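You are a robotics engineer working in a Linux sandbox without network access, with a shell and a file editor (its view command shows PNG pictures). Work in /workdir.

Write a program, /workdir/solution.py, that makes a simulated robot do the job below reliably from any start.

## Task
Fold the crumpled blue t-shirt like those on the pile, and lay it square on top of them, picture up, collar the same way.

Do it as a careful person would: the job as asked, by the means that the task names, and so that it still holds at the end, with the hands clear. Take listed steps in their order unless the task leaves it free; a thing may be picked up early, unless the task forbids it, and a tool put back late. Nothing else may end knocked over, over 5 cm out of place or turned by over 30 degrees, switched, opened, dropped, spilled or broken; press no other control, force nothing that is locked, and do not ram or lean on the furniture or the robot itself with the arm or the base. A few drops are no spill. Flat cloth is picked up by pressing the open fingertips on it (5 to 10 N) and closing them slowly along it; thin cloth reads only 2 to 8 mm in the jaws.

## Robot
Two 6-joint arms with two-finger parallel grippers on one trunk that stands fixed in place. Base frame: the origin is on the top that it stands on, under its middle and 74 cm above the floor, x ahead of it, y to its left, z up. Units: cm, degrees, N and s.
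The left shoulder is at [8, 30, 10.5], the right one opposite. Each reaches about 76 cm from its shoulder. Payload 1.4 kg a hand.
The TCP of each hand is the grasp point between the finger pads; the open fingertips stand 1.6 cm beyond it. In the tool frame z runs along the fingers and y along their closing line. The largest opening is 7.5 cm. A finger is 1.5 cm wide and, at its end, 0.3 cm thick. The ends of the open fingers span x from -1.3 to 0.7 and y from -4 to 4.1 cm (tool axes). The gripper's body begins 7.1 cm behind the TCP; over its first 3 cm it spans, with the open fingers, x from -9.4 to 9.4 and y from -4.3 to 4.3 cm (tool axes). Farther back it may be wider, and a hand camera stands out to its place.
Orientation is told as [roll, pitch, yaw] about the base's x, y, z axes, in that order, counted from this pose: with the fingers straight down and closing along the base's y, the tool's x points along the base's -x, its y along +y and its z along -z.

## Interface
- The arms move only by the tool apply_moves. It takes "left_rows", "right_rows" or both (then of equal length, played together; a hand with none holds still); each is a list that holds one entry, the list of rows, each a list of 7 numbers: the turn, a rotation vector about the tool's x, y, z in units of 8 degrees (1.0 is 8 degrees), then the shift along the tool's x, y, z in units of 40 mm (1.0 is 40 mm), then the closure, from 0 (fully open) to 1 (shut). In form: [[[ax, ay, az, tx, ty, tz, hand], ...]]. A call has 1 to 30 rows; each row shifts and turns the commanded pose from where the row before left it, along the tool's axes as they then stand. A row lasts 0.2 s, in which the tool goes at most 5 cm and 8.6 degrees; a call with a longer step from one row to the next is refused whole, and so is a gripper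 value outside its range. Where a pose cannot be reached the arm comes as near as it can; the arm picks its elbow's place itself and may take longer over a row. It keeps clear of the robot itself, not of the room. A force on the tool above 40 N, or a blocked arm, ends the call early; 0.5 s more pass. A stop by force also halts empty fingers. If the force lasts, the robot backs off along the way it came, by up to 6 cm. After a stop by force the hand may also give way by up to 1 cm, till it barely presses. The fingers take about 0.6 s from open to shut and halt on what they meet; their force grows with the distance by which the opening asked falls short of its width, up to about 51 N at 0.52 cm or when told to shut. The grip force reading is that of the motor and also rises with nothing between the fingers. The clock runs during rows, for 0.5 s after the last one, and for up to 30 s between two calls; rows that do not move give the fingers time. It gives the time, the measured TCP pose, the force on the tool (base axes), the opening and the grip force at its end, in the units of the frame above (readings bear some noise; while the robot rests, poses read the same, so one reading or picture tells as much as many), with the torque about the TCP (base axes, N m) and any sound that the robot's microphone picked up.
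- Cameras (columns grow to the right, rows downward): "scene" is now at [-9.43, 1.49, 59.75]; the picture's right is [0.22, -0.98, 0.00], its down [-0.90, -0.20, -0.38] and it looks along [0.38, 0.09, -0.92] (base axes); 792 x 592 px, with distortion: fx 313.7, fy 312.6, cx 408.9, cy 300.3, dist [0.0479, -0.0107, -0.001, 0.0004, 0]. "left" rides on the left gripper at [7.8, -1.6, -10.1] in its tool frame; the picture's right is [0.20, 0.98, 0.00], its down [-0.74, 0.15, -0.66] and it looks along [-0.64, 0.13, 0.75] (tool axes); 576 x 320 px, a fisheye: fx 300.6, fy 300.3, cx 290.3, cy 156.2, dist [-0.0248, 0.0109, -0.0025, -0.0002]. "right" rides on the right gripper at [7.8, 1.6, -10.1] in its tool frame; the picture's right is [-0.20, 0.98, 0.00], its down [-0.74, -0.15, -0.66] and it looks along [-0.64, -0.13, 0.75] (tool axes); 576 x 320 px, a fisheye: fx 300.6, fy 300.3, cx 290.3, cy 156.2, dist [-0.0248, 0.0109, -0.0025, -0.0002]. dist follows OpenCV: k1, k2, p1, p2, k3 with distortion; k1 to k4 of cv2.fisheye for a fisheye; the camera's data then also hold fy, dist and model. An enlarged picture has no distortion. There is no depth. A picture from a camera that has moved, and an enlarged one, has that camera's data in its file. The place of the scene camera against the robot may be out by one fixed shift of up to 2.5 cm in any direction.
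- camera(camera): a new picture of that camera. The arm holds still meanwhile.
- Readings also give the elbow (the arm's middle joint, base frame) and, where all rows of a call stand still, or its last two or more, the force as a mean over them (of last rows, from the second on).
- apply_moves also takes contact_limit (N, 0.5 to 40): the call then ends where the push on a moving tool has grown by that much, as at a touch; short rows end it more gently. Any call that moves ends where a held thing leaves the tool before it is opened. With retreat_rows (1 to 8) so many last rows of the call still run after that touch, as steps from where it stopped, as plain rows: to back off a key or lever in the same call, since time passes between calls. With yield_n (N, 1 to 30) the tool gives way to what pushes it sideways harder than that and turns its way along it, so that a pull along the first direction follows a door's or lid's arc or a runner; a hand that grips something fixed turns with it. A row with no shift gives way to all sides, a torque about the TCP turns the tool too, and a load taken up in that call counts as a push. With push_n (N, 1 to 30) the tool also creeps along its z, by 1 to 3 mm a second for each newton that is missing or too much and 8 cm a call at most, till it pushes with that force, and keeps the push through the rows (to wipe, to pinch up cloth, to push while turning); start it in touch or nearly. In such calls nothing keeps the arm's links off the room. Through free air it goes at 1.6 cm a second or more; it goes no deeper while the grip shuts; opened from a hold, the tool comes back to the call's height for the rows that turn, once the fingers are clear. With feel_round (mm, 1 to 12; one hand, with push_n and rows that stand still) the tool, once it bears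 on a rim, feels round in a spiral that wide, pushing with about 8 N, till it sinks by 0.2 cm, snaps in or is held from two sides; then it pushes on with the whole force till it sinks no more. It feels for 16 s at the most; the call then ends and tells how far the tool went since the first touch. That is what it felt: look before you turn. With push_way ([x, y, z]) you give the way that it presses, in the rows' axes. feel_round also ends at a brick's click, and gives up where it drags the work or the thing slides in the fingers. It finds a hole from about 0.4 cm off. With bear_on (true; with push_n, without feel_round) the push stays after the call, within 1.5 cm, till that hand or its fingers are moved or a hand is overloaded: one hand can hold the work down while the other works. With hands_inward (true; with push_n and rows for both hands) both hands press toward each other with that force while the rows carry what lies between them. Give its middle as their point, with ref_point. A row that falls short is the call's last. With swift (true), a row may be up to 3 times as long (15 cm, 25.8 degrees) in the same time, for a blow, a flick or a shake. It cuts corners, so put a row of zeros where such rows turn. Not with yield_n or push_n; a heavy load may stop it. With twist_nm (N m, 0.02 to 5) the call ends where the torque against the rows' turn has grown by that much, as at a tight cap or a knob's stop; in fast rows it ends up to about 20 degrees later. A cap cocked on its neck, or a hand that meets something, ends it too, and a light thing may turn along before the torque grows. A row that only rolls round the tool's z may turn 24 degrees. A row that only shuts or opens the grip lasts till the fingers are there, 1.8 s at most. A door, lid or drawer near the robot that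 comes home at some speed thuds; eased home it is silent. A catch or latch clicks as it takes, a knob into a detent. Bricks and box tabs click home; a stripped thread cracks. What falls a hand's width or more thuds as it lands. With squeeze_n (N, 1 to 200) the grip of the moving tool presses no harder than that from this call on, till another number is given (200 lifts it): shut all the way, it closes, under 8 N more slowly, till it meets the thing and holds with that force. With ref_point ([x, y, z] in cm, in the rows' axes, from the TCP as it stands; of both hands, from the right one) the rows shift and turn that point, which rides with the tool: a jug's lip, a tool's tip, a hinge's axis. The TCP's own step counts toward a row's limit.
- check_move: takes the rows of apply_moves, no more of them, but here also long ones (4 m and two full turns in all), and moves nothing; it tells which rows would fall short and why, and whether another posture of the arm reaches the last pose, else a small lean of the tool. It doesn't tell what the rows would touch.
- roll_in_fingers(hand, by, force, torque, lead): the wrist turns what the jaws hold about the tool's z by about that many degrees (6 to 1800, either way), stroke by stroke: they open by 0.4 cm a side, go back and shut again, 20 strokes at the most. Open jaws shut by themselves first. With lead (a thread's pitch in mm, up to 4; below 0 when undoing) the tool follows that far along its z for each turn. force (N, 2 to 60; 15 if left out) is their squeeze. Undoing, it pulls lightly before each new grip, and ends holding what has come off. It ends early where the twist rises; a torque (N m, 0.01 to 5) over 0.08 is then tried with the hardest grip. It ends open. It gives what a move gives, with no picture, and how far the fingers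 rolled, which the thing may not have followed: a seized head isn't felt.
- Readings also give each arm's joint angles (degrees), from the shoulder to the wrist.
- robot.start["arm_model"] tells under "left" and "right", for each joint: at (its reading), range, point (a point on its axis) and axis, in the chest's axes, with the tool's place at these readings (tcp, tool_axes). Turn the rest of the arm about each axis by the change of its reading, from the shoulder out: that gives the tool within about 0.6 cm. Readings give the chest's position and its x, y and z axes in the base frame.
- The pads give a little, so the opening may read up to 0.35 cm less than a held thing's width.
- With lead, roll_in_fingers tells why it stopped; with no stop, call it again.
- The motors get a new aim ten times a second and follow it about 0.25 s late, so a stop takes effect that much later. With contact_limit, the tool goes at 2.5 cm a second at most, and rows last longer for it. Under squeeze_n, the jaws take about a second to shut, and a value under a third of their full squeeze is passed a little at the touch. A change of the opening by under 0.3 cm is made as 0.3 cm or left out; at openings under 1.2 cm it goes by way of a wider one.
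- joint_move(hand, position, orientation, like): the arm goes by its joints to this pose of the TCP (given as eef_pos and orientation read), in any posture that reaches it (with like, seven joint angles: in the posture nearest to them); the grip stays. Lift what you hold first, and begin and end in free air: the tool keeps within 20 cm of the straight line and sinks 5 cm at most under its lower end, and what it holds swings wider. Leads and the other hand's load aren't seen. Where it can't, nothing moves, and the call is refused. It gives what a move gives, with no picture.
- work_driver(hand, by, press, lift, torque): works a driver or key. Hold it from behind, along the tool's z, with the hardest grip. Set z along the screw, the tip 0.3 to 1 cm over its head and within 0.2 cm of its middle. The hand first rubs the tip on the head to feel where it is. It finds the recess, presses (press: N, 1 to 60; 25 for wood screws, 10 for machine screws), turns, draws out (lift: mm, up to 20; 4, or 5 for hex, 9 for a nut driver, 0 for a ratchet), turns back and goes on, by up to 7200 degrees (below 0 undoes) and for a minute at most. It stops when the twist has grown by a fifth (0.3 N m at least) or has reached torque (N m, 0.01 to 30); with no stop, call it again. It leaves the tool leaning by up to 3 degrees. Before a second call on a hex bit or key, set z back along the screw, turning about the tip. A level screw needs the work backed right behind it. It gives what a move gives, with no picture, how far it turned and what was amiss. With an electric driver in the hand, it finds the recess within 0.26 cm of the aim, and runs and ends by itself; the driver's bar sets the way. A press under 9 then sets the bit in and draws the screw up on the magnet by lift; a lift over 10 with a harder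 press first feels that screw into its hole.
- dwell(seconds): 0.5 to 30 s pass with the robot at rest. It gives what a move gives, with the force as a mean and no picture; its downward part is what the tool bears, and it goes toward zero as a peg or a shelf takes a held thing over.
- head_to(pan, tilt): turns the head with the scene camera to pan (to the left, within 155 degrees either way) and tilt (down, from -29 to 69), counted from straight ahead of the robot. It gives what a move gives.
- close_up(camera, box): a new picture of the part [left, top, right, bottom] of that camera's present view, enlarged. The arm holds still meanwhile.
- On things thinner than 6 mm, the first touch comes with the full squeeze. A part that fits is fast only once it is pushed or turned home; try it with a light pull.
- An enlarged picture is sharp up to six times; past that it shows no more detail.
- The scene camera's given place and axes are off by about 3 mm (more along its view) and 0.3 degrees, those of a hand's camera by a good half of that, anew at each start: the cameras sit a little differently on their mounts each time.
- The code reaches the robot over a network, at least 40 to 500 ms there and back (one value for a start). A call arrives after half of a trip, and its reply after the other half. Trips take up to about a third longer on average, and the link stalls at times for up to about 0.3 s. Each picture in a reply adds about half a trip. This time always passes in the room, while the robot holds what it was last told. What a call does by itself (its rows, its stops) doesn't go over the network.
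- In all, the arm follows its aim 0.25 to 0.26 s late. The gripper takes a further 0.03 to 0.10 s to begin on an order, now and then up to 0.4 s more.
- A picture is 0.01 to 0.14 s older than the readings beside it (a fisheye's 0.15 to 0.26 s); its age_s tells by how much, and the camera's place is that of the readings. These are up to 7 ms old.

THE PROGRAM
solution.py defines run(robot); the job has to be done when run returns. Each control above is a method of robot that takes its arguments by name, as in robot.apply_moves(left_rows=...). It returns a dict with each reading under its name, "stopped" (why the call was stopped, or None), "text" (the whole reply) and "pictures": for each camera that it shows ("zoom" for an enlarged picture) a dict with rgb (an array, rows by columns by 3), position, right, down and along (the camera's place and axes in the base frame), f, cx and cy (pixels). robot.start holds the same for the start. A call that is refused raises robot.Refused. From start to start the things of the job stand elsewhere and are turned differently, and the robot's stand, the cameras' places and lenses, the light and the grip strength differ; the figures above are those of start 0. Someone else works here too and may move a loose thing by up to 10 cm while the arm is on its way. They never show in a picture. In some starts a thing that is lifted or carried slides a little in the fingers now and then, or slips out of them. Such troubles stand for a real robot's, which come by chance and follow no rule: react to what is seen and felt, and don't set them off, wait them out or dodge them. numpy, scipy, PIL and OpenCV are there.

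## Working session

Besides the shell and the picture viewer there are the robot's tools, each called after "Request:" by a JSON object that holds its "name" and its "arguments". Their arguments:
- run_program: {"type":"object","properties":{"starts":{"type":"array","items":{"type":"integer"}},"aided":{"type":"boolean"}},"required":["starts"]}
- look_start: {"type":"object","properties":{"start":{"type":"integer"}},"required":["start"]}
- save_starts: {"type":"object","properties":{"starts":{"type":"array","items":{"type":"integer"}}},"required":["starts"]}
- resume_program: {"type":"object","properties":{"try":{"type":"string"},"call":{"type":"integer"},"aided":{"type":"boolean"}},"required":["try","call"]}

Start 0 reads:
t: 0.0
left_eef_pos: [39.7, 29.46, 11.29]
left_orientation: [-0.5, 0.9, 0.0]
left_force: [1.3, -0.1, 0.9]
left_wrist_torque: [-0.04, 0.03, 0.01]
left_gripper_width: 7.49
left_gripper_force: 0.0
left_joint angles: [0.6, 25.2, 0.0, 76.6, 79.0, 89.5, 0.6]
left_elbow: [19.29, 29.89, 34.42]
right_eef_pos: [39.67, -29.48, 11.91]
right_orientation: [0.5, 2.0, 0.1]
right_force: [-0.8, 0.4, 0.1]
right_wrist_torque: [0.01, 0.0, 0.01]
right_gripper_width: 7.49
right_gripper_force: 0.0
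right_joint angles: [0.6, 26.3, 0.0, 73.7, 81.9, 89.4, 0.5]
right_elbow: [19.71, -29.89, 34.22]
chest position: [0.01, -0.0, 10.51]
chest axes: [[1.0, 0.0, 0.0], [0.0, 1.0, 0.0], [0.0, 0.0, 1.0]]
head pan, tilt: [12.8, 67.4]
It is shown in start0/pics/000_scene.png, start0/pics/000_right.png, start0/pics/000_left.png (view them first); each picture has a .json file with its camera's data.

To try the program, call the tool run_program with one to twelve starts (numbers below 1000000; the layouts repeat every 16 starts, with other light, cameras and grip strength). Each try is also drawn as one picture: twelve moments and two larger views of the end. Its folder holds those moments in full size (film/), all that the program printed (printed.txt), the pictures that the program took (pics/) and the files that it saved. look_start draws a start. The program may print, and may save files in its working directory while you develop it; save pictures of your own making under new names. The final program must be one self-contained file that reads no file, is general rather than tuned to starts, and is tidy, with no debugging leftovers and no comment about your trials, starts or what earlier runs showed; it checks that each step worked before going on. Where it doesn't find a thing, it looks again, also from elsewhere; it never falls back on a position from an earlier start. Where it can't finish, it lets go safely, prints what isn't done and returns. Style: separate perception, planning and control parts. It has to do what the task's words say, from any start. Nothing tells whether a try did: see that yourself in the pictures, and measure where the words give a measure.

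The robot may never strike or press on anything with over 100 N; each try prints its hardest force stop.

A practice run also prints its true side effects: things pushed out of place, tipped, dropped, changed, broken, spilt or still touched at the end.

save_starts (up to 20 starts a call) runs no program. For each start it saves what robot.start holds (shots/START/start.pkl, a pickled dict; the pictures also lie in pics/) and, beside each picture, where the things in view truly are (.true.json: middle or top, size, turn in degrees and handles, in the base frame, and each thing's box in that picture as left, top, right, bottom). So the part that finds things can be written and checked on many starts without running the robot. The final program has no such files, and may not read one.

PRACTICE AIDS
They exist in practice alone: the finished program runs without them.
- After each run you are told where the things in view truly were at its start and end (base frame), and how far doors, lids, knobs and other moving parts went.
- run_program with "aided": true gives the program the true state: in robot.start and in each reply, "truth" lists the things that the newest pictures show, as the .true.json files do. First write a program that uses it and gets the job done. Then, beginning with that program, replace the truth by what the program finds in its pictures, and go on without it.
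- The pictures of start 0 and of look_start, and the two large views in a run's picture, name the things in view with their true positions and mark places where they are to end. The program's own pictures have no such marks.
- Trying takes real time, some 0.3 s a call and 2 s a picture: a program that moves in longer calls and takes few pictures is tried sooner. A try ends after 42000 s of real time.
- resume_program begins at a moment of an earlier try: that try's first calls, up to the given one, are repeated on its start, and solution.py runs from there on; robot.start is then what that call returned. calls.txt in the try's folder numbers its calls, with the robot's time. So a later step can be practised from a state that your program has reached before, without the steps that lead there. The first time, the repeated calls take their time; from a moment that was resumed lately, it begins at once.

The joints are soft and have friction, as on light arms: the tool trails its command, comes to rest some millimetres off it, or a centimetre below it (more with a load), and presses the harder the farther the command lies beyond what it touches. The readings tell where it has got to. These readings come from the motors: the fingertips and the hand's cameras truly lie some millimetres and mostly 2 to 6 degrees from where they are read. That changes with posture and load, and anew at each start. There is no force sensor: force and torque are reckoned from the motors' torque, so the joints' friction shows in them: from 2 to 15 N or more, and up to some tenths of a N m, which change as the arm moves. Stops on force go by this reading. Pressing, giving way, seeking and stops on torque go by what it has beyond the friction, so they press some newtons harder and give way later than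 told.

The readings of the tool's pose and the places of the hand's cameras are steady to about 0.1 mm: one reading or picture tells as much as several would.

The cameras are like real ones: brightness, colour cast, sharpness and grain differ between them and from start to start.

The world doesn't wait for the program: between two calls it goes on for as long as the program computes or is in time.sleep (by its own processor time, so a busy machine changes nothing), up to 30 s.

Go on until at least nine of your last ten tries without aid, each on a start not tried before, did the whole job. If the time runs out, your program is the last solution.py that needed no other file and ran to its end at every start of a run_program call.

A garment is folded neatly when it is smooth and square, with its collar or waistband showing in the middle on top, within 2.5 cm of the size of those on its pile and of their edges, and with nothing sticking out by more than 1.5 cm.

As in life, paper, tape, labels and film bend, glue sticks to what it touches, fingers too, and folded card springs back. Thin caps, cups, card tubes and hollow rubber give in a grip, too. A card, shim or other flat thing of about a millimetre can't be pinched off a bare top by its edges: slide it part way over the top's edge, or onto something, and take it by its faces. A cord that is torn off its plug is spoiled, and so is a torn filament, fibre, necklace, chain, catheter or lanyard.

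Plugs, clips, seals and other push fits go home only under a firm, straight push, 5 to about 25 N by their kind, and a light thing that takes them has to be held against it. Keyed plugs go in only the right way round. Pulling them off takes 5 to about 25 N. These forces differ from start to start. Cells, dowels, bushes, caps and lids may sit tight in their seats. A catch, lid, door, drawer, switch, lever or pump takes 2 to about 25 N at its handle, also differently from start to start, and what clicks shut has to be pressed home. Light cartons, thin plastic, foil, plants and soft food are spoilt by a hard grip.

```bash
cd /workdir; ls -laR . | head -50; cat start0/pics/*.json; nproc; free -g; python3 -V; pip list 2>/dev/null
```

```text
.:
total 16
drwxr-xr-x  4 agent agent 4096 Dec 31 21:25 .
drwxr-xr-x 22 root  root  4096 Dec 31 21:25 ..
drwxr-xr-x  2 agent agent 4096 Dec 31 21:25 pics
drwxr-xr-x  3 agent agent 4096 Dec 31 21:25 start0

./pics:
total 8
drwxr-xr-x 2 agent agent 4096 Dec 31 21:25 .
drwxr-xr-x 4 agent agent 4096 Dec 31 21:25 ..

./start0:
total 12
drwxr-xr-x 3 agent agent 4096 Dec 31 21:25 .
drwxr-xr-x 4 agent agent 4096 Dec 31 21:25 ..
drwxr-xr-x 2 agent agent 4096 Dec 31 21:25 pics

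./start0/pics:
total 1080
drwxr-xr-x 2 agent agent   4096 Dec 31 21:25 .
drwxr-xr-x 3 agent agent   4096 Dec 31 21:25 ..
-rw-r--r-- 1 agent agent    273 Jan  1  1970 000_left.json
-rw-r--r-- 1 agent agent 252673 Jan  1  1970 000_left.png
-rw-r--r-- 1 agent agent    274 Jan  1  1970 000_right.json
-rw-r--r-- 1 agent agent 274964 Jan  1  1970 000_right.png
-rw-r--r-- 1 agent agent    271 Jan  1  1970 000_scene.json
-rw-r--r-- 1 agent agent 550659 Jan  1  1970 000_scene.png
{"position": [32.11, 27.94, 21.47], "right": [-0.2036, 0.979, -0.0055], "down": [0.7487, 0.1593, 0.6434], "along": [0.6308, 0.1269, -0.7655], "f": 300.6, "cx": 290.3, "cy": 156.2, "fy": 300.3, "dist": [-0.0248, 0.0109, -0.0025, -0.0002], "model": "fisheye", "age_s": 0.223}{"position": [32.17, -27.95, 22.25], "right": [0.2009, 0.9796, 0.0012], "down": [0.7615, -0.157, 0.6289], "along": [0.6163, -0.1254, -0.7775], "f": 300.6, "cx": 290.3, "cy": 156.2, "fy": 300.3, "dist": [-0.0248, 0.0109, -0.0025, -0.0002], "model": "fisheye", "age_s": 0.206}{"position": [-9.43, 1.49, 59.75], "right": [0.2214, -0.9752, 0.0], "down": [-0.9001, -0.2043, -0.3848], "along": [0.3753, 0.0852, -0.923], "f": 313.7, "cx": 408.9, "cy": 300.3, "fy": 312.6, "dist": [0.0479, -0.0107, -0.001, 0.0004, 0], "model": "radial", "age_s": 0.039}2
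               total        used        free      shared  buff/cache   available
Mem:               3           0           3           0           0           3
Swap:              0           0           0
Python 3.13.15
```

View /workdir/start0/pics/000_scene.png

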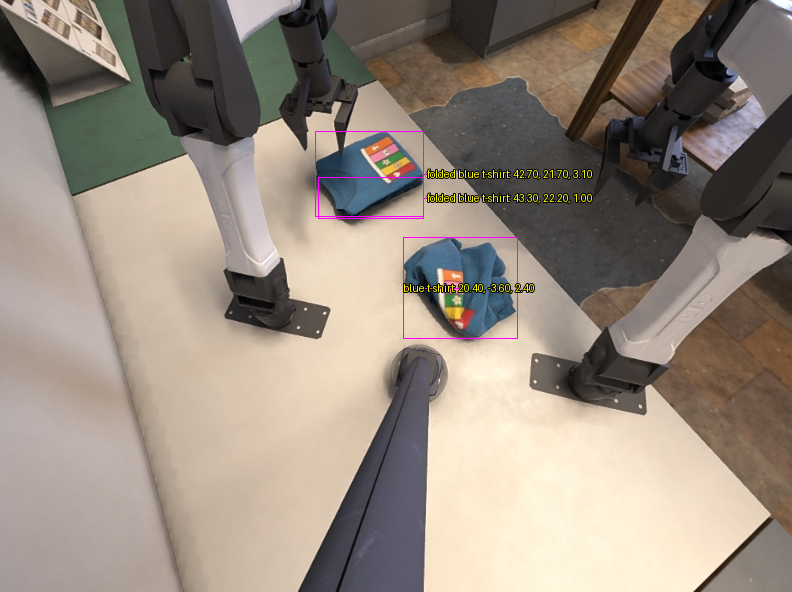

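View /workdir/start0/pics/000_right.png

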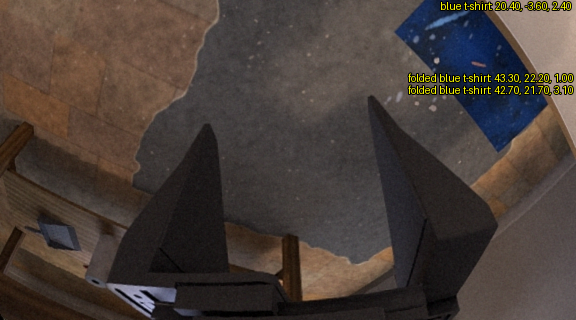

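View /workdir/start0/pics/000_left.png

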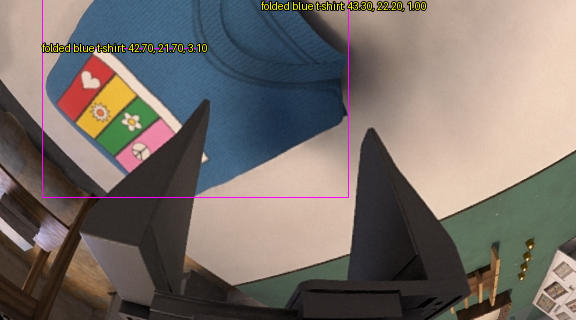

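Request:
{"name": "save_starts", "arguments": {"starts": [0,1,2,3,4,5,6,7,8,9,10,11,12,13,14,15]}}

```text
shots/0: start.pkl, pics/000_scene.true.json, pics/000_right.true.json, pics/000_left.true.json
shots/1: start.pkl, pics/000_scene.true.json, pics/000_right.true.json, pics/000_left.true.json
shots/2: start.pkl, pics/000_scene.true.json, pics/000_right.true.json, pics/000_left.true.json
shots/3: start.pkl, pics/000_scene.true.json, pics/000_right.true.json, pics/000_left.true.json
shots/4: start.pkl, pics/000_scene.true.json, pics/000_right.true.json, pics/000_left.true.json
shots/5: start.pkl, pics/000_scene.true.json, pics/000_right.true.json, pics/000_left.true.json
shots/6: start.pkl, pics/000_scene.true.json, pics/000_right.true.json, pics/000_left.true.json
shots/7: start.pkl, pics/000_scene.true.json, pics/000_right.true.json, pics/000_left.true.json
shots/8: start.pkl, pics/000_scene.true.json, pics/000_right.true.json, pics/000_left.true.json
shots/9: start.pkl, pics/000_scene.true.json, pics/000_right.true.json, pics/000_left.true.json
shots/10: start.pkl, pics/000_scene.true.json, pics/000_right.true.json, pics/000_left.true.json
shots/11: start.pkl, pics/000_scene.true.json, pics/000_right.true.json, pics/000_left.true.json
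shots/12: start.pkl, pics/000_scene.true.json, pics/000_right.true.json, pics/000_left.true.json
shots/13: start.pkl, pics/000_scene.true.json, pics/000_right.true.json, pics/000_left.true.json
shots/14: start.pkl, pics/000_scene.true.json, pics/000_right.true.json, pics/000_left.true.json
shots/15: start.pkl, pics/000_scene.true.json, pics/000_right.true.json, pics/000_left.true.json
```

Request:
{"name": "look_start", "arguments": {"start": 1}}

```text
t: 0.0
left_eef_pos: [39.62, 29.47, 11.28]
left_orientation: [-0.5, 1.1, 0.0]
left_force: [0.4, 0.6, 0.4]
left_wrist_torque: [0.0, 0.0, 0.02]
left_gripper_width: 7.52
left_gripper_force: 0.0
left_joint angles: [0.5, 25.3, 0.0, 76.6, 79.2, 89.4, 0.5]
left_elbow: [19.31, 29.89, 34.39]
right_eef_pos: [39.69, -29.54, 11.9]
right_orientation: [0.4, 2.0, -0.1]
right_force: [-0.3, 0.1, 0.5]
right_wrist_torque: [-0.01, 0.03, 0.0]
right_gripper_width: 7.52
right_gripper_force: 0.1
right_joint angles: [0.5, 26.4, 0.0, 73.7, 81.9, 89.6, 0.6]
right_elbow: [19.71, -29.91, 34.2]
chest position: [-0.0, 0.0, 10.51]
chest axes: [[1.0, 0.0, 0.0], [0.0, 1.0, 0.0], [0.0, 0.0, 1.0]]
head pan, tilt: [-0.6, 62.6]
pictures: runs/002_start1/pics/000_scene.png, runs/002_start1/pics/000_right.png, runs/002_start1/pics/000_left.png
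```

```bash
cd /workdir; ls shots/0 shots/0/pics; cat shots/0/pics/000_scene.true.json; python3 -c "
import pickle,numpy as np
np.set_printoptions(precision=3,suppress=True)
s=pickle.load(open('shots/0/start.pkl','rb'))
for k,v in s.items():
    if k=='pictures':
        for c,p in v.items():
            print(c,{kk:(vv if kk!='rgb' else vv.shape) for kk,vv in p.items()})
    else: print(k,':',v)
"
python3 -c "
import cv2,scipy,numpy,PIL;print(cv2.__version__,scipy.__version__,numpy.__version__,PIL.__version__)"; which gcc g++ cc clang; python3 -c "import mujoco" ; python3 -c "import torch"; python3 -c "import matplotlib"; python3 -c "import numba"
```

```text
shots/0:
pics
start.pkl

shots/0/pics:
000_left.json
000_left.png
000_left.true.json
000_right.json
000_right.png
000_right.true.json
000_scene.json
000_scene.png
000_scene.true.json
{"time_s": 0.0, "things": [{"name": "blue t-shirt", "centre": [20.4, -3.6, 2.4], "corners": [[22.0, 8.1, 0.2], [9.4, -8.8, 2.7], [16.7, -16.0, 1.2], [30.7, -0.5, 1.2]], "top_z": 6.8, "own_corners": [[18.2, -5.6, 0.1], [20.7, -5.6, 0.1], [23.6, 0.8, 0.1], [22.9, -11.4, 0.7]], "lies_open": 0.23, "neck": [17.5, 1.7, 1.0], "box": [403, 237, 517, 338]}, {"name": "folded blue t-shirt", "centre": [42.7, 21.7, 3.1], "size": [18.9, 22.9, 2.1], "yaw": 46.0, "tilt": 0, "foot_top_z": [2.1, 4.2], "box": [315, 131, 423, 216]}, {"name": "folded blue t-shirt", "centre": [43.3, 22.2, 1.0], "size": [18.9, 22.9, 2.1], "yaw": 44.0, "tilt": 0, "foot_top_z": [-0.2, 2.2], "box": [318, 177, 423, 218]}]}stopped : None
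text : t: 0.0
left_eef_pos: [39.7, 29.46, 11.29]
left_orientation: [-0.5, 0.9, 0.0]
left_force: [1.3, -0.1, 0.9]
left_wrist_torque: [-0.04, 0.03, 0.01]
left_gripper_width: 7.49
left_gripper_force: 0.0
left_joint angles: [0.6, 25.2, 0.0, 76.6, 79.0, 89.5, 0.6]
left_elbow: [19.29, 29.89, 34.42]
right_eef_pos: [39.67, -29.48, 11.91]
right_orientation: [0.5, 2.0, 0.1]
right_force: [-0.8, 0.4, 0.1]
right_wrist_torque: [0.01, 0.0, 0.01]
right_gripper_width: 7.49
right_gripper_force: 0.0
right_joint angles: [0.6, 26.3, 0.0, 73.7, 81.9, 89.4, 0.5]
right_elbow: [19.71, -29.89, 34.22]
chest position: [0.01, -0.0, 10.51]
chest axes: [[1.0, 0.0, 0.0], [0.0, 1.0, 0.0], [0.0, 0.0, 1.0]]
head pan, tilt: [12.8, 67.4]
t : 0.0
left_eef_pos : [39.7, 29.46, 11.29]
left_orientation : [-0.5, 0.9, 0.0]
left_force : [1.3, -0.1, 0.9]
left_wrist_torque : [-0.04, 0.03, 0.01]
left_gripper_width : 7.49
left_gripper_force : 0.0
left_joint angles : [0.6, 25.2, 0.0, 76.6, 79.0, 89.5, 0.6]
left_elbow : [19.29, 29.89, 34.42]
right_eef_pos : [39.67, -29.48, 11.91]
right_orientation : [0.5, 2.0, 0.1]
right_force : [-0.8, 0.4, 0.1]
right_wrist_torque : [0.01, 0.0, 0.01]
right_gripper_width : 7.49
right_gripper_force : 0.0
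right_joint angles : [0.6, 26.3, 0.0, 73.7, 81.9, 89.4, 0.5]
right_elbow : [19.71, -29.89, 34.22]
chest position : [0.01, -0.0, 10.51]
chest axes : [[1.0, 0.0, 0.0], [0.0, 1.0, 0.0], [0.0, 0.0, 1.0]]
head pan, tilt : [12.8, 67.4]
scene {'position': array([-9.43,  1.49, 59.75]), 'right': array([ 0.221, -0.975,  0.   ]), 'down': array([-0.9  , -0.204, -0.385]), 'along': array([ 0.375,  0.085, -0.923]), 'f': 313.7, 'cx': 408.9, 'cy': 300.3, 'fy': 312.6, 'dist': array([ 0.048, -0.011, -0.001,  0.   ,  0.   ]), 'model': 'radial', 'age_s': 0.039, 'rgb': (592, 792, 3)}
right {'position': array([ 32.17, -27.95,  22.25]), 'right': array([0.201, 0.98 , 0.001]), 'down': array([ 0.761, -0.157,  0.629]), 'along': array([ 0.616, -0.125, -0.777]), 'f': 300.6, 'cx': 290.3, 'cy': 156.2, 'fy': 300.3, 'dist': array([-0.025,  0.011, -0.003, -0.   ]), 'model': 'fisheye', 'age_s': 0.206, 'rgb': (320, 576, 3)}
left {'position': array([32.11, 27.94, 21.47]), 'right': array([-0.204,  0.979, -0.005]), 'down': array([0.749, 0.159, 0.643]), 'along': array([ 0.631,  0.127, -0.765]), 'f': 300.6, 'cx': 290.3, 'cy': 156.2, 'fy': 300.3, 'dist': array([-0.025,  0.011, -0.003, -0.   ]), 'model': 'fisheye', 'age_s': 0.223, 'rgb': (320, 576, 3)}
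arm_model : {'left': {'at': [0.58, 25.24, 0.0, 76.57, 79.05, 89.5, 0.56], 'range': [[-148.0, 173.0], [-88.0, 118.0], [0.0, 0.0], [2.0, 175.0], [-88.0, 88.0], [2.0, 178.0], [-118.0, 118.0]], 'point': [[6.0, 30.0, -4.09], [8.0, 29.98, 0.0], [8.0, 29.98, 0.0], [19.26, 29.86, 23.88], [44.46, 29.61, 24.74], [48.3, 29.58, 17.28], [44.3, 29.58, 13.81]], 'axis': [[0.0, 0.0, -1.0], [0.01, 1.0, 0.0], [0.0, 0.0, 0.0], [0.01, 1.0, 0.0], [0.01, 1.0, 0.0], [0.9998, -0.01, -0.015], [0.0151, 0.0086, 0.9999]], 'slides': [False, False, False, False, False, False, False], 'tcp': [39.7, 29.47, 0.78], 'tool_axes': [[-0.9999, 0.0002, 0.0151], [0.0001, 1.0, -0.0086], [-0.0151, -0.0086, -0.9999]]}, 'right': {'at': [0.56, 26.35, 0.0, 73.71, 81.91, 89.45, 0.48], 'range': [[-148.0, 173.0], [-88.0, 118.0], [0.0, 0.0], [2.0, 175.0], [-88.0, 88.0], [2.0, 178.0], [-118.0, 118.0]], 'point': [[6.0, -30.0, -4.09], [8.0, -29.98, 0.0], [8.0, -29.98, 0.0], [19.72, -29.86, 23.66], [44.89, -29.62, 25.29], [48.58, -29.59, 17.76], [44.51, -29.59, 14.37]], 'axis': [[0.0, 0.0, 1.0], [-0.0097, 1.0, 0.0], [0.0, 0.0, 0.0], [-0.0097, 1.0, 0.0], [-0.0097, 1.0, 0.0], [-0.9994, -0.0097, 0.0345], [-0.0346, 0.0093, -0.9994]], 'slides': [False, False, False, False, False, False, False], 'tcp': [39.66, -29.48, 1.43], 'tool_axes': [[-0.9994, -0.0013, 0.0345], [-0.001, 1.0, 0.0093], [-0.0346, 0.0093, -0.9994]]}}
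4.12.0 1.16.1 2.3.5 12.3.0which: no gcc in (/usr/local/sbin:/usr/local/bin:/usr/sbin:/usr/bin:/sbin:/bin)
which: no g++ in (/usr/local/sbin:/usr/local/bin:/usr/sbin:/usr/bin:/sbin:/bin)
which: no cc in (/usr/local/sbin:/usr/local/bin:/usr/sbin:/usr/bin:/sbin:/bin)
which: no clang in (/usr/local/sbin:/usr/local/bin:/usr/sbin:/usr/bin:/sbin:/bin)
Traceback (most recent call last):
  File "<string>", line 1, in <module>
    import torch
ModuleNotFoundError: No module named 'torch'
Traceback (most recent call last):
  File "<string>", line 1, in <module>
    import matplotlib
ModuleNotFoundError: No module named 'matplotlib'
Traceback (most recent call last):
  File "<string>", line 1, in <module>
    import numba
ModuleNotFoundError: No module named 'numba'
```

```bash
cd /workdir; python3 -c "
import cv2,numpy as np
for g in range(4):
    ims=[cv2.imread(f'shots/{i}/pics/000_scene.png') for i in range(4*g,4*g+4)]
    print([i.shape for i in ims])
    ims=[cv2.resize(i,(792,592)) for i in ims]
    cv2.imwrite(f'pics/m{g}.png',np.vstack([np.hstack(ims[:2]),np.hstack(ims[2:])]))
"
for i in $(seq 0 15); do echo $i; python3 -c "
import json
for t in json.load(open('shots/$i/pics/000_scene.true.json')): print('  ',t)"; done
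```

```text
[(592, 792, 3), (592, 792, 3), (592, 792, 3), (592, 792, 3)]
[(592, 792, 3), (592, 792, 3), (592, 792, 3), (592, 792, 3)]
[(592, 792, 3), (592, 792, 3), (592, 792, 3), (592, 792, 3)]
[(592, 792, 3), (592, 792, 3), (592, 792, 3), (592, 792, 3)]
0
   time_s
   things
1
   time_s
   things
2
   time_s
   things
3
   time_s
   things
4
   time_s
   things
5
   time_s
   things
6
   time_s
   things
7
   time_s
   things
8
   time_s
   things
9
   time_s
   things
10
   time_s
   things
11
   time_s
   things
12
   time_s
   things
13
   time_s
   things
14
   time_s
   things
15
   time_s
   things
```

```bash
cd /workdir; for i in $(seq 0 15); do echo $i; python3 -c "
import json,pickle
s=pickle.load(open('shots/$i/start.pkl','rb'))
print('  ',s['head pan, tilt'],s['pictures']['scene']['position'],s['pictures']['scene']['f'],s['left_eef_pos'],s['right_eef_pos'],s['chest position'], s['arm_model']['left']['point'][1])
for t in json.load(open('shots/$i/pics/000_scene.true.json'))['things']: print('  ',{k:v for k,v in t.items() if k not in ('box','corners','own_corners')})"; done; python3 -c "import mujoco; print(mujoco.__version__)"
```

```text
0
   [12.8, 67.4] [-9.43  1.49 59.75] 313.7 [39.7, 29.46, 11.29] [39.67, -29.48, 11.91] [0.01, -0.0, 10.51] [8.0, 29.98, 0.0]
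   {'name': 'blue t-shirt', 'centre': [20.4, -3.6, 2.4], 'top_z': 6.8, 'lies_open': 0.23, 'neck': [17.5, 1.7, 1.0]}
   {'name': 'folded blue t-shirt', 'centre': [42.7, 21.7, 3.1], 'size': [18.9, 22.9, 2.1], 'yaw': 46.0, 'tilt': 0, 'foot_top_z': [2.1, 4.2]}
   {'name': 'folded blue t-shirt', 'centre': [43.3, 22.2, 1.0], 'size': [18.9, 22.9, 2.1], 'yaw': 44.0, 'tilt': 0, 'foot_top_z': [-0.2, 2.2]}
1
   [-0.6, 62.6] [-8.49 -0.08 60.35] 303.0 [39.62, 29.47, 11.28] [39.69, -29.54, 11.9] [-0.0, 0.0, 10.51] [8.0, 29.98, 0.0]
   {'name': 'blue t-shirt', 'centre': [26.2, -1.0, 2.4], 'top_z': 6.8, 'lies_open': 0.24, 'neck': [21.3, 2.6, 1.0]}
   {'name': 'folded blue t-shirt', 'centre': [46.2, 25.2, 3.1], 'size': [18.9, 22.9, 2.1], 'yaw': 46.0, 'tilt': 0, 'foot_top_z': [2.1, 4.2]}
   {'name': 'folded blue t-shirt', 'centre': [46.9, 25.7, 1.0], 'size': [18.9, 22.9, 2.1], 'yaw': 44.0, 'tilt': 0, 'foot_top_z': [-0.2, 2.2]}
2
   [-23.2, 66.0] [-9.6  -2.73 59.9 ] 352.7 [39.71, 29.56, 11.25] [39.93, -29.53, 11.91] [-0.0, 0.02, 10.5] [8.0, 29.98, 0.0]
   {'name': 'blue t-shirt', 'centre': [15.9, -4.8, 2.4], 'top_z': 6.8, 'lies_open': 0.23, 'neck': [11.5, -0.7, 1.0]}
   {'name': 'folded blue t-shirt', 'centre': [42.7, 21.7, 3.1], 'size': [18.9, 22.9, 2.1], 'yaw': 46.0, 'tilt': 0, 'foot_top_z': [2.1, 4.2]}
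   {'name': 'folded blue t-shirt', 'centre': [43.3, 22.2, 1.0], 'size': [18.9, 22.9, 2.1], 'yaw': 44.0, 'tilt': 0, 'foot_top_z': [-0.2, 2.2]}
3
   [5.8, 64.3] [-8.81  0.73 60.12] 311.6 [39.7, 29.52, 11.27] [39.67, -29.48, 11.95] [-0.0, -0.01, 10.49] [8.0, 29.98, 0.0]
   {'name': 'blue t-shirt', 'centre': [18.0, 1.6, 2.4], 'top_z': 6.8, 'lies_open': 0.23, 'neck': [12.9, 4.9, 1.0]}
   {'name': 'folded blue t-shirt', 'centre': [46.2, 25.2, 3.1], 'size': [18.9, 22.9, 2.1], 'yaw': 46.0, 'tilt': 0, 'foot_top_z': [2.1, 4.2]}
   {'name': 'folded blue t-shirt', 'centre': [46.9, 25.7, 1.0], 'size': [18.9, 22.9, 2.1], 'yaw': 44.0, 'tilt': 0, 'foot_top_z': [-0.2, 2.2]}
4
   [-9.3, 68.8] [-9.59 -1.05 59.59] 392.4 [39.56, 29.54, 11.24] [39.66, -29.51, 11.91] [-0.01, 0.01, 10.5] [8.0, 29.98, 0.0]
   {'name': 'blue t-shirt', 'centre': [17.6, -1.0, 2.4], 'top_z': 6.8, 'lies_open': 0.24, 'neck': [13.3, 3.2, 1.0]}
   {'name': 'folded blue t-shirt', 'centre': [46.2, 25.2, 3.1], 'size': [18.9, 22.9, 2.1], 'yaw': 46.0, 'tilt': 0, 'foot_top_z': [2.1, 4.2]}
   {'name': 'folded blue t-shirt', 'centre': [46.9, 25.7, 1.0], 'size': [18.9, 22.9, 2.1], 'yaw': 44.0, 'tilt': 0, 'foot_top_z': [-0.2, 2.2]}
5
   [2.6, 58.4] [-7.85  0.37 60.91] 374.5 [39.75, 29.53, 11.28] [39.83, -29.55, 11.91] [0.0, -0.01, 10.5] [8.0, 29.98, 0.0]
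   {'name': 'blue t-shirt', 'centre': [27.2, 3.4, 2.4], 'top_z': 6.8, 'lies_open': 0.24, 'neck': [22.3, 6.9, 1.0]}
   {'name': 'folded blue t-shirt', 'centre': [46.2, 25.2, 3.1], 'size': [18.9, 22.9, 2.1], 'yaw': 46.0, 'tilt': 0, 'foot_top_z': [2.1, 4.2]}
   {'name': 'folded blue t-shirt', 'centre': [46.9, 25.7, 1.0], 'size': [18.9, 22.9, 2.1], 'yaw': 44.0, 'tilt': 0, 'foot_top_z': [-0.2, 2.2]}
6
   [-28.3, 68.1] [-10.18  -3.14  59.67] 314.5 [39.63, 29.5, 11.32] [39.59, -29.58, 11.96] [-0.0, 0.01, 10.48] [8.0, 29.98, 0.0]
   {'name': 'blue t-shirt', 'centre': [19.8, -5.7, 2.4], 'top_z': 6.8, 'lies_open': 0.24, 'neck': [16.4, -0.7, 1.0]}
   {'name': 'folded blue t-shirt', 'centre': [46.2, 25.2, 3.1], 'size': [18.9, 22.9, 2.1], 'yaw': 46.0, 'tilt': 0, 'foot_top_z': [2.1, 4.2]}
   {'name': 'folded blue t-shirt', 'centre': [46.9, 25.7, 1.0], 'size': [18.9, 22.9, 2.1], 'yaw': 44.0, 'tilt': 0, 'foot_top_z': [-0.2, 2.2]}
7
   [-16.3, 61.8] [-8.66 -2.14 60.45] 347.2 [39.74, 29.49, 11.11] [39.69, -29.59, 11.93] [-0.0, 0.01, 10.52] [8.0, 29.98, 0.0]
   {'name': 'blue t-shirt', 'centre': [22.9, -8.0, 2.4], 'top_z': 6.8, 'lies_open': 0.23, 'neck': [19.0, -3.4, 1.0]}
   {'name': 'folded blue t-shirt', 'centre': [46.2, 25.2, 3.1], 'size': [18.9, 22.9, 2.1], 'yaw': 46.0, 'tilt': 0, 'foot_top_z': [2.1, 4.2]}
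   {'name': 'folded blue t-shirt', 'centre': [46.9, 25.7, 1.0], 'size': [18.9, 22.9, 2.1], 'yaw': 44.0, 'tilt': 0, 'foot_top_z': [-0.2, 2.2]}
8
   [20.1, 52.3] [-7.53  3.1  61.83] 348.4 [39.58, 29.47, 11.31] [39.67, -29.51, 11.92] [-0.0, 0.0, 10.5] [8.0, 29.98, 0.0]
   {'name': 'blue t-shirt', 'centre': [32.6, 6.7, 2.4], 'top_z': 6.8, 'lies_open': 0.23, 'neck': [28.2, 10.8, 1.0]}
   {'name': 'folded blue t-shirt', 'centre': [53.3, 32.3, 3.1], 'size': [18.9, 22.9, 2.1], 'yaw': 46.0, 'tilt': 0, 'foot_top_z': [2.1, 4.2]}
   {'name': 'folded blue t-shirt', 'centre': [54.0, 32.8, 1.0], 'size': [18.9, 22.9, 2.1], 'yaw': 44.0, 'tilt': 0, 'foot_top_z': [-0.2, 2.2]}
9
   [19.6, 58.2] [-8.28  2.74 60.95] 320.6 [39.88, 29.58, 11.18] [39.74, -29.59, 11.9] [0.01, 0.01, 10.5] [8.0, 29.98, 0.0]
   {'name': 'blue t-shirt', 'centre': [33.7, 6.9, 2.4], 'top_z': 6.8, 'lies_open': 0.23, 'neck': [28.9, 10.6, 1.0]}
   {'name': 'folded blue t-shirt', 'centre': [53.3, 32.3, 3.1], 'size': [18.9, 22.9, 2.1], 'yaw': 46.0, 'tilt': 0, 'foot_top_z': [2.1, 4.2]}
   {'name': 'folded blue t-shirt', 'centre': [54.0, 32.8, 1.0], 'size': [18.9, 22.9, 2.1], 'yaw': 44.0, 'tilt': 0, 'foot_top_z': [-0.2, 2.2]}
10
   [12.9, 58.4] [-8.05  1.82 60.91] 345.9 [39.29, 29.51, 11.36] [39.8, -29.54, 11.91] [0.01, 0.0, 10.5] [8.0, 29.98, 0.0]
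   {'name': 'blue t-shirt', 'centre': [30.0, 9.1, 2.4], 'top_z': 6.8, 'lies_open': 0.23, 'neck': [26.4, 13.9, 1.0]}
   {'name': 'folded blue t-shirt', 'centre': [53.3, 32.3, 3.1], 'size': [18.9, 22.9, 2.1], 'yaw': 46.0, 'tilt': 0, 'foot_top_z': [2.1, 4.2]}
   {'name': 'folded blue t-shirt', 'centre': [54.0, 32.8, 1.0], 'size': [18.9, 22.9, 2.1], 'yaw': 44.0, 'tilt': 0, 'foot_top_z': [-0.2, 2.2]}
11
   [-10.4, 68.8] [-9.61 -1.17 59.59] 362.2 [39.73, 29.55, 11.65] [39.4, -29.53, 12.36] [-0.01, 0.01, 10.48] [8.0, 29.98, 0.0]
   {'name': 'blue t-shirt', 'centre': [21.3, 5.4, 2.4], 'top_z': 6.8, 'lies_open': 0.23, 'neck': [17.1, 9.8, 1.0]}
   {'name': 'folded blue t-shirt', 'centre': [46.2, 25.2, 3.1], 'size': [18.9, 22.9, 2.1], 'yaw': 46.0, 'tilt': 0, 'foot_top_z': [2.1, 4.2]}
   {'name': 'folded blue t-shirt', 'centre': [46.9, 25.7, 1.0], 'size': [18.9, 22.9, 2.1], 'yaw': 44.0, 'tilt': 0, 'foot_top_z': [-0.2, 2.2]}
12
   [21.8, 63.0] [-9.08  2.76 60.3 ] 369.8 [39.65, 29.56, 12.17] [39.39, -29.56, 12.36] [0.0, -0.0, 10.49] [8.0, 29.98, 0.0]
   {'name': 'blue t-shirt', 'centre': [30.0, 8.8, 2.4], 'top_z': 6.8, 'lies_open': 0.23, 'neck': [27.6, 14.4, 1.0]}
   {'name': 'folded blue t-shirt', 'centre': [53.3, 32.3, 3.1], 'size': [18.9, 22.9, 2.1], 'yaw': 46.0, 'tilt': 0, 'foot_top_z': [2.1, 4.2]}
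   {'name': 'folded blue t-shirt', 'centre': [54.0, 32.8, 1.0], 'size': [18.9, 22.9, 2.1], 'yaw': 44.0, 'tilt': 0, 'foot_top_z': [-0.2, 2.2]}
13
   [-29.6, 53.3] [-8.29 -4.39 61.67] 399.4 [39.42, 29.54, 11.56] [39.64, -29.52, 11.9] [-0.01, 0.01, 10.51] [8.0, 29.98, 0.0]
   {'name': 'blue t-shirt', 'centre': [30.7, -16.6, 2.4], 'top_z': 6.8, 'lies_open': 0.23, 'neck': [33.1, -11.0, 1.0]}
   {'name': 'folded blue t-shirt', 'centre': [70.5, -14.9, 3.1], 'size': [18.9, 22.9, 2.1], 'yaw': 1.0, 'tilt': 0, 'foot_top_z': [2.1, 4.2]}
   {'name': 'folded blue t-shirt', 'centre': [71.3, -15.0, 1.0], 'size': [18.9, 22.9, 2.1], 'yaw': -1.0, 'tilt': 0, 'foot_top_z': [-0.2, 2.2]}
14
   [22.5, 59.9] [-8.67  3.03 60.71] 300.1 [39.61, 29.46, 11.28] [39.74, -29.5, 11.91] [0.01, 0.0, 10.5] [8.0, 29.98, 0.0]
   {'name': 'blue t-shirt', 'centre': [19.0, 5.9, 2.4], 'top_z': 6.8, 'lies_open': 0.23, 'neck': [16.8, 11.5, 1.0]}
   {'name': 'folded blue t-shirt', 'centre': [46.2, 25.2, 3.1], 'size': [18.9, 22.9, 2.1], 'yaw': 46.0, 'tilt': 0, 'foot_top_z': [2.1, 4.2]}
   {'name': 'folded blue t-shirt', 'centre': [46.9, 25.7, 1.0], 'size': [18.9, 22.9, 2.1], 'yaw': 44.0, 'tilt': 0, 'foot_top_z': [-0.2, 2.2]}
15
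   [4.5, 55.6] [-7.46  0.67 61.33] 359.7 [39.69, 29.47, 11.28] [39.66, -29.56, 11.92] [0.02, -0.01, 10.5] [8.0, 29.98, 0.0]
   {'name': 'blue t-shirt', 'centre': [25.3, 0.3, 2.4], 'top_z': 6.8, 'lies_open': 0.23, 'neck': [19.6, 2.5, 1.0]}
   {'name': 'folded blue t-shirt', 'centre': [46.2, 25.2, 3.1], 'size': [18.9, 22.9, 2.1], 'yaw': 46.0, 'tilt': 0, 'foot_top_z': [2.1, 4.2]}
   {'name': 'folded blue t-shirt', 'centre': [46.9, 25.7, 1.0], 'size': [18.9, 22.9, 2.1], 'yaw': 44.0, 'tilt': 0, 'foot_top_z': [-0.2, 2.2]}
3.10.0
```

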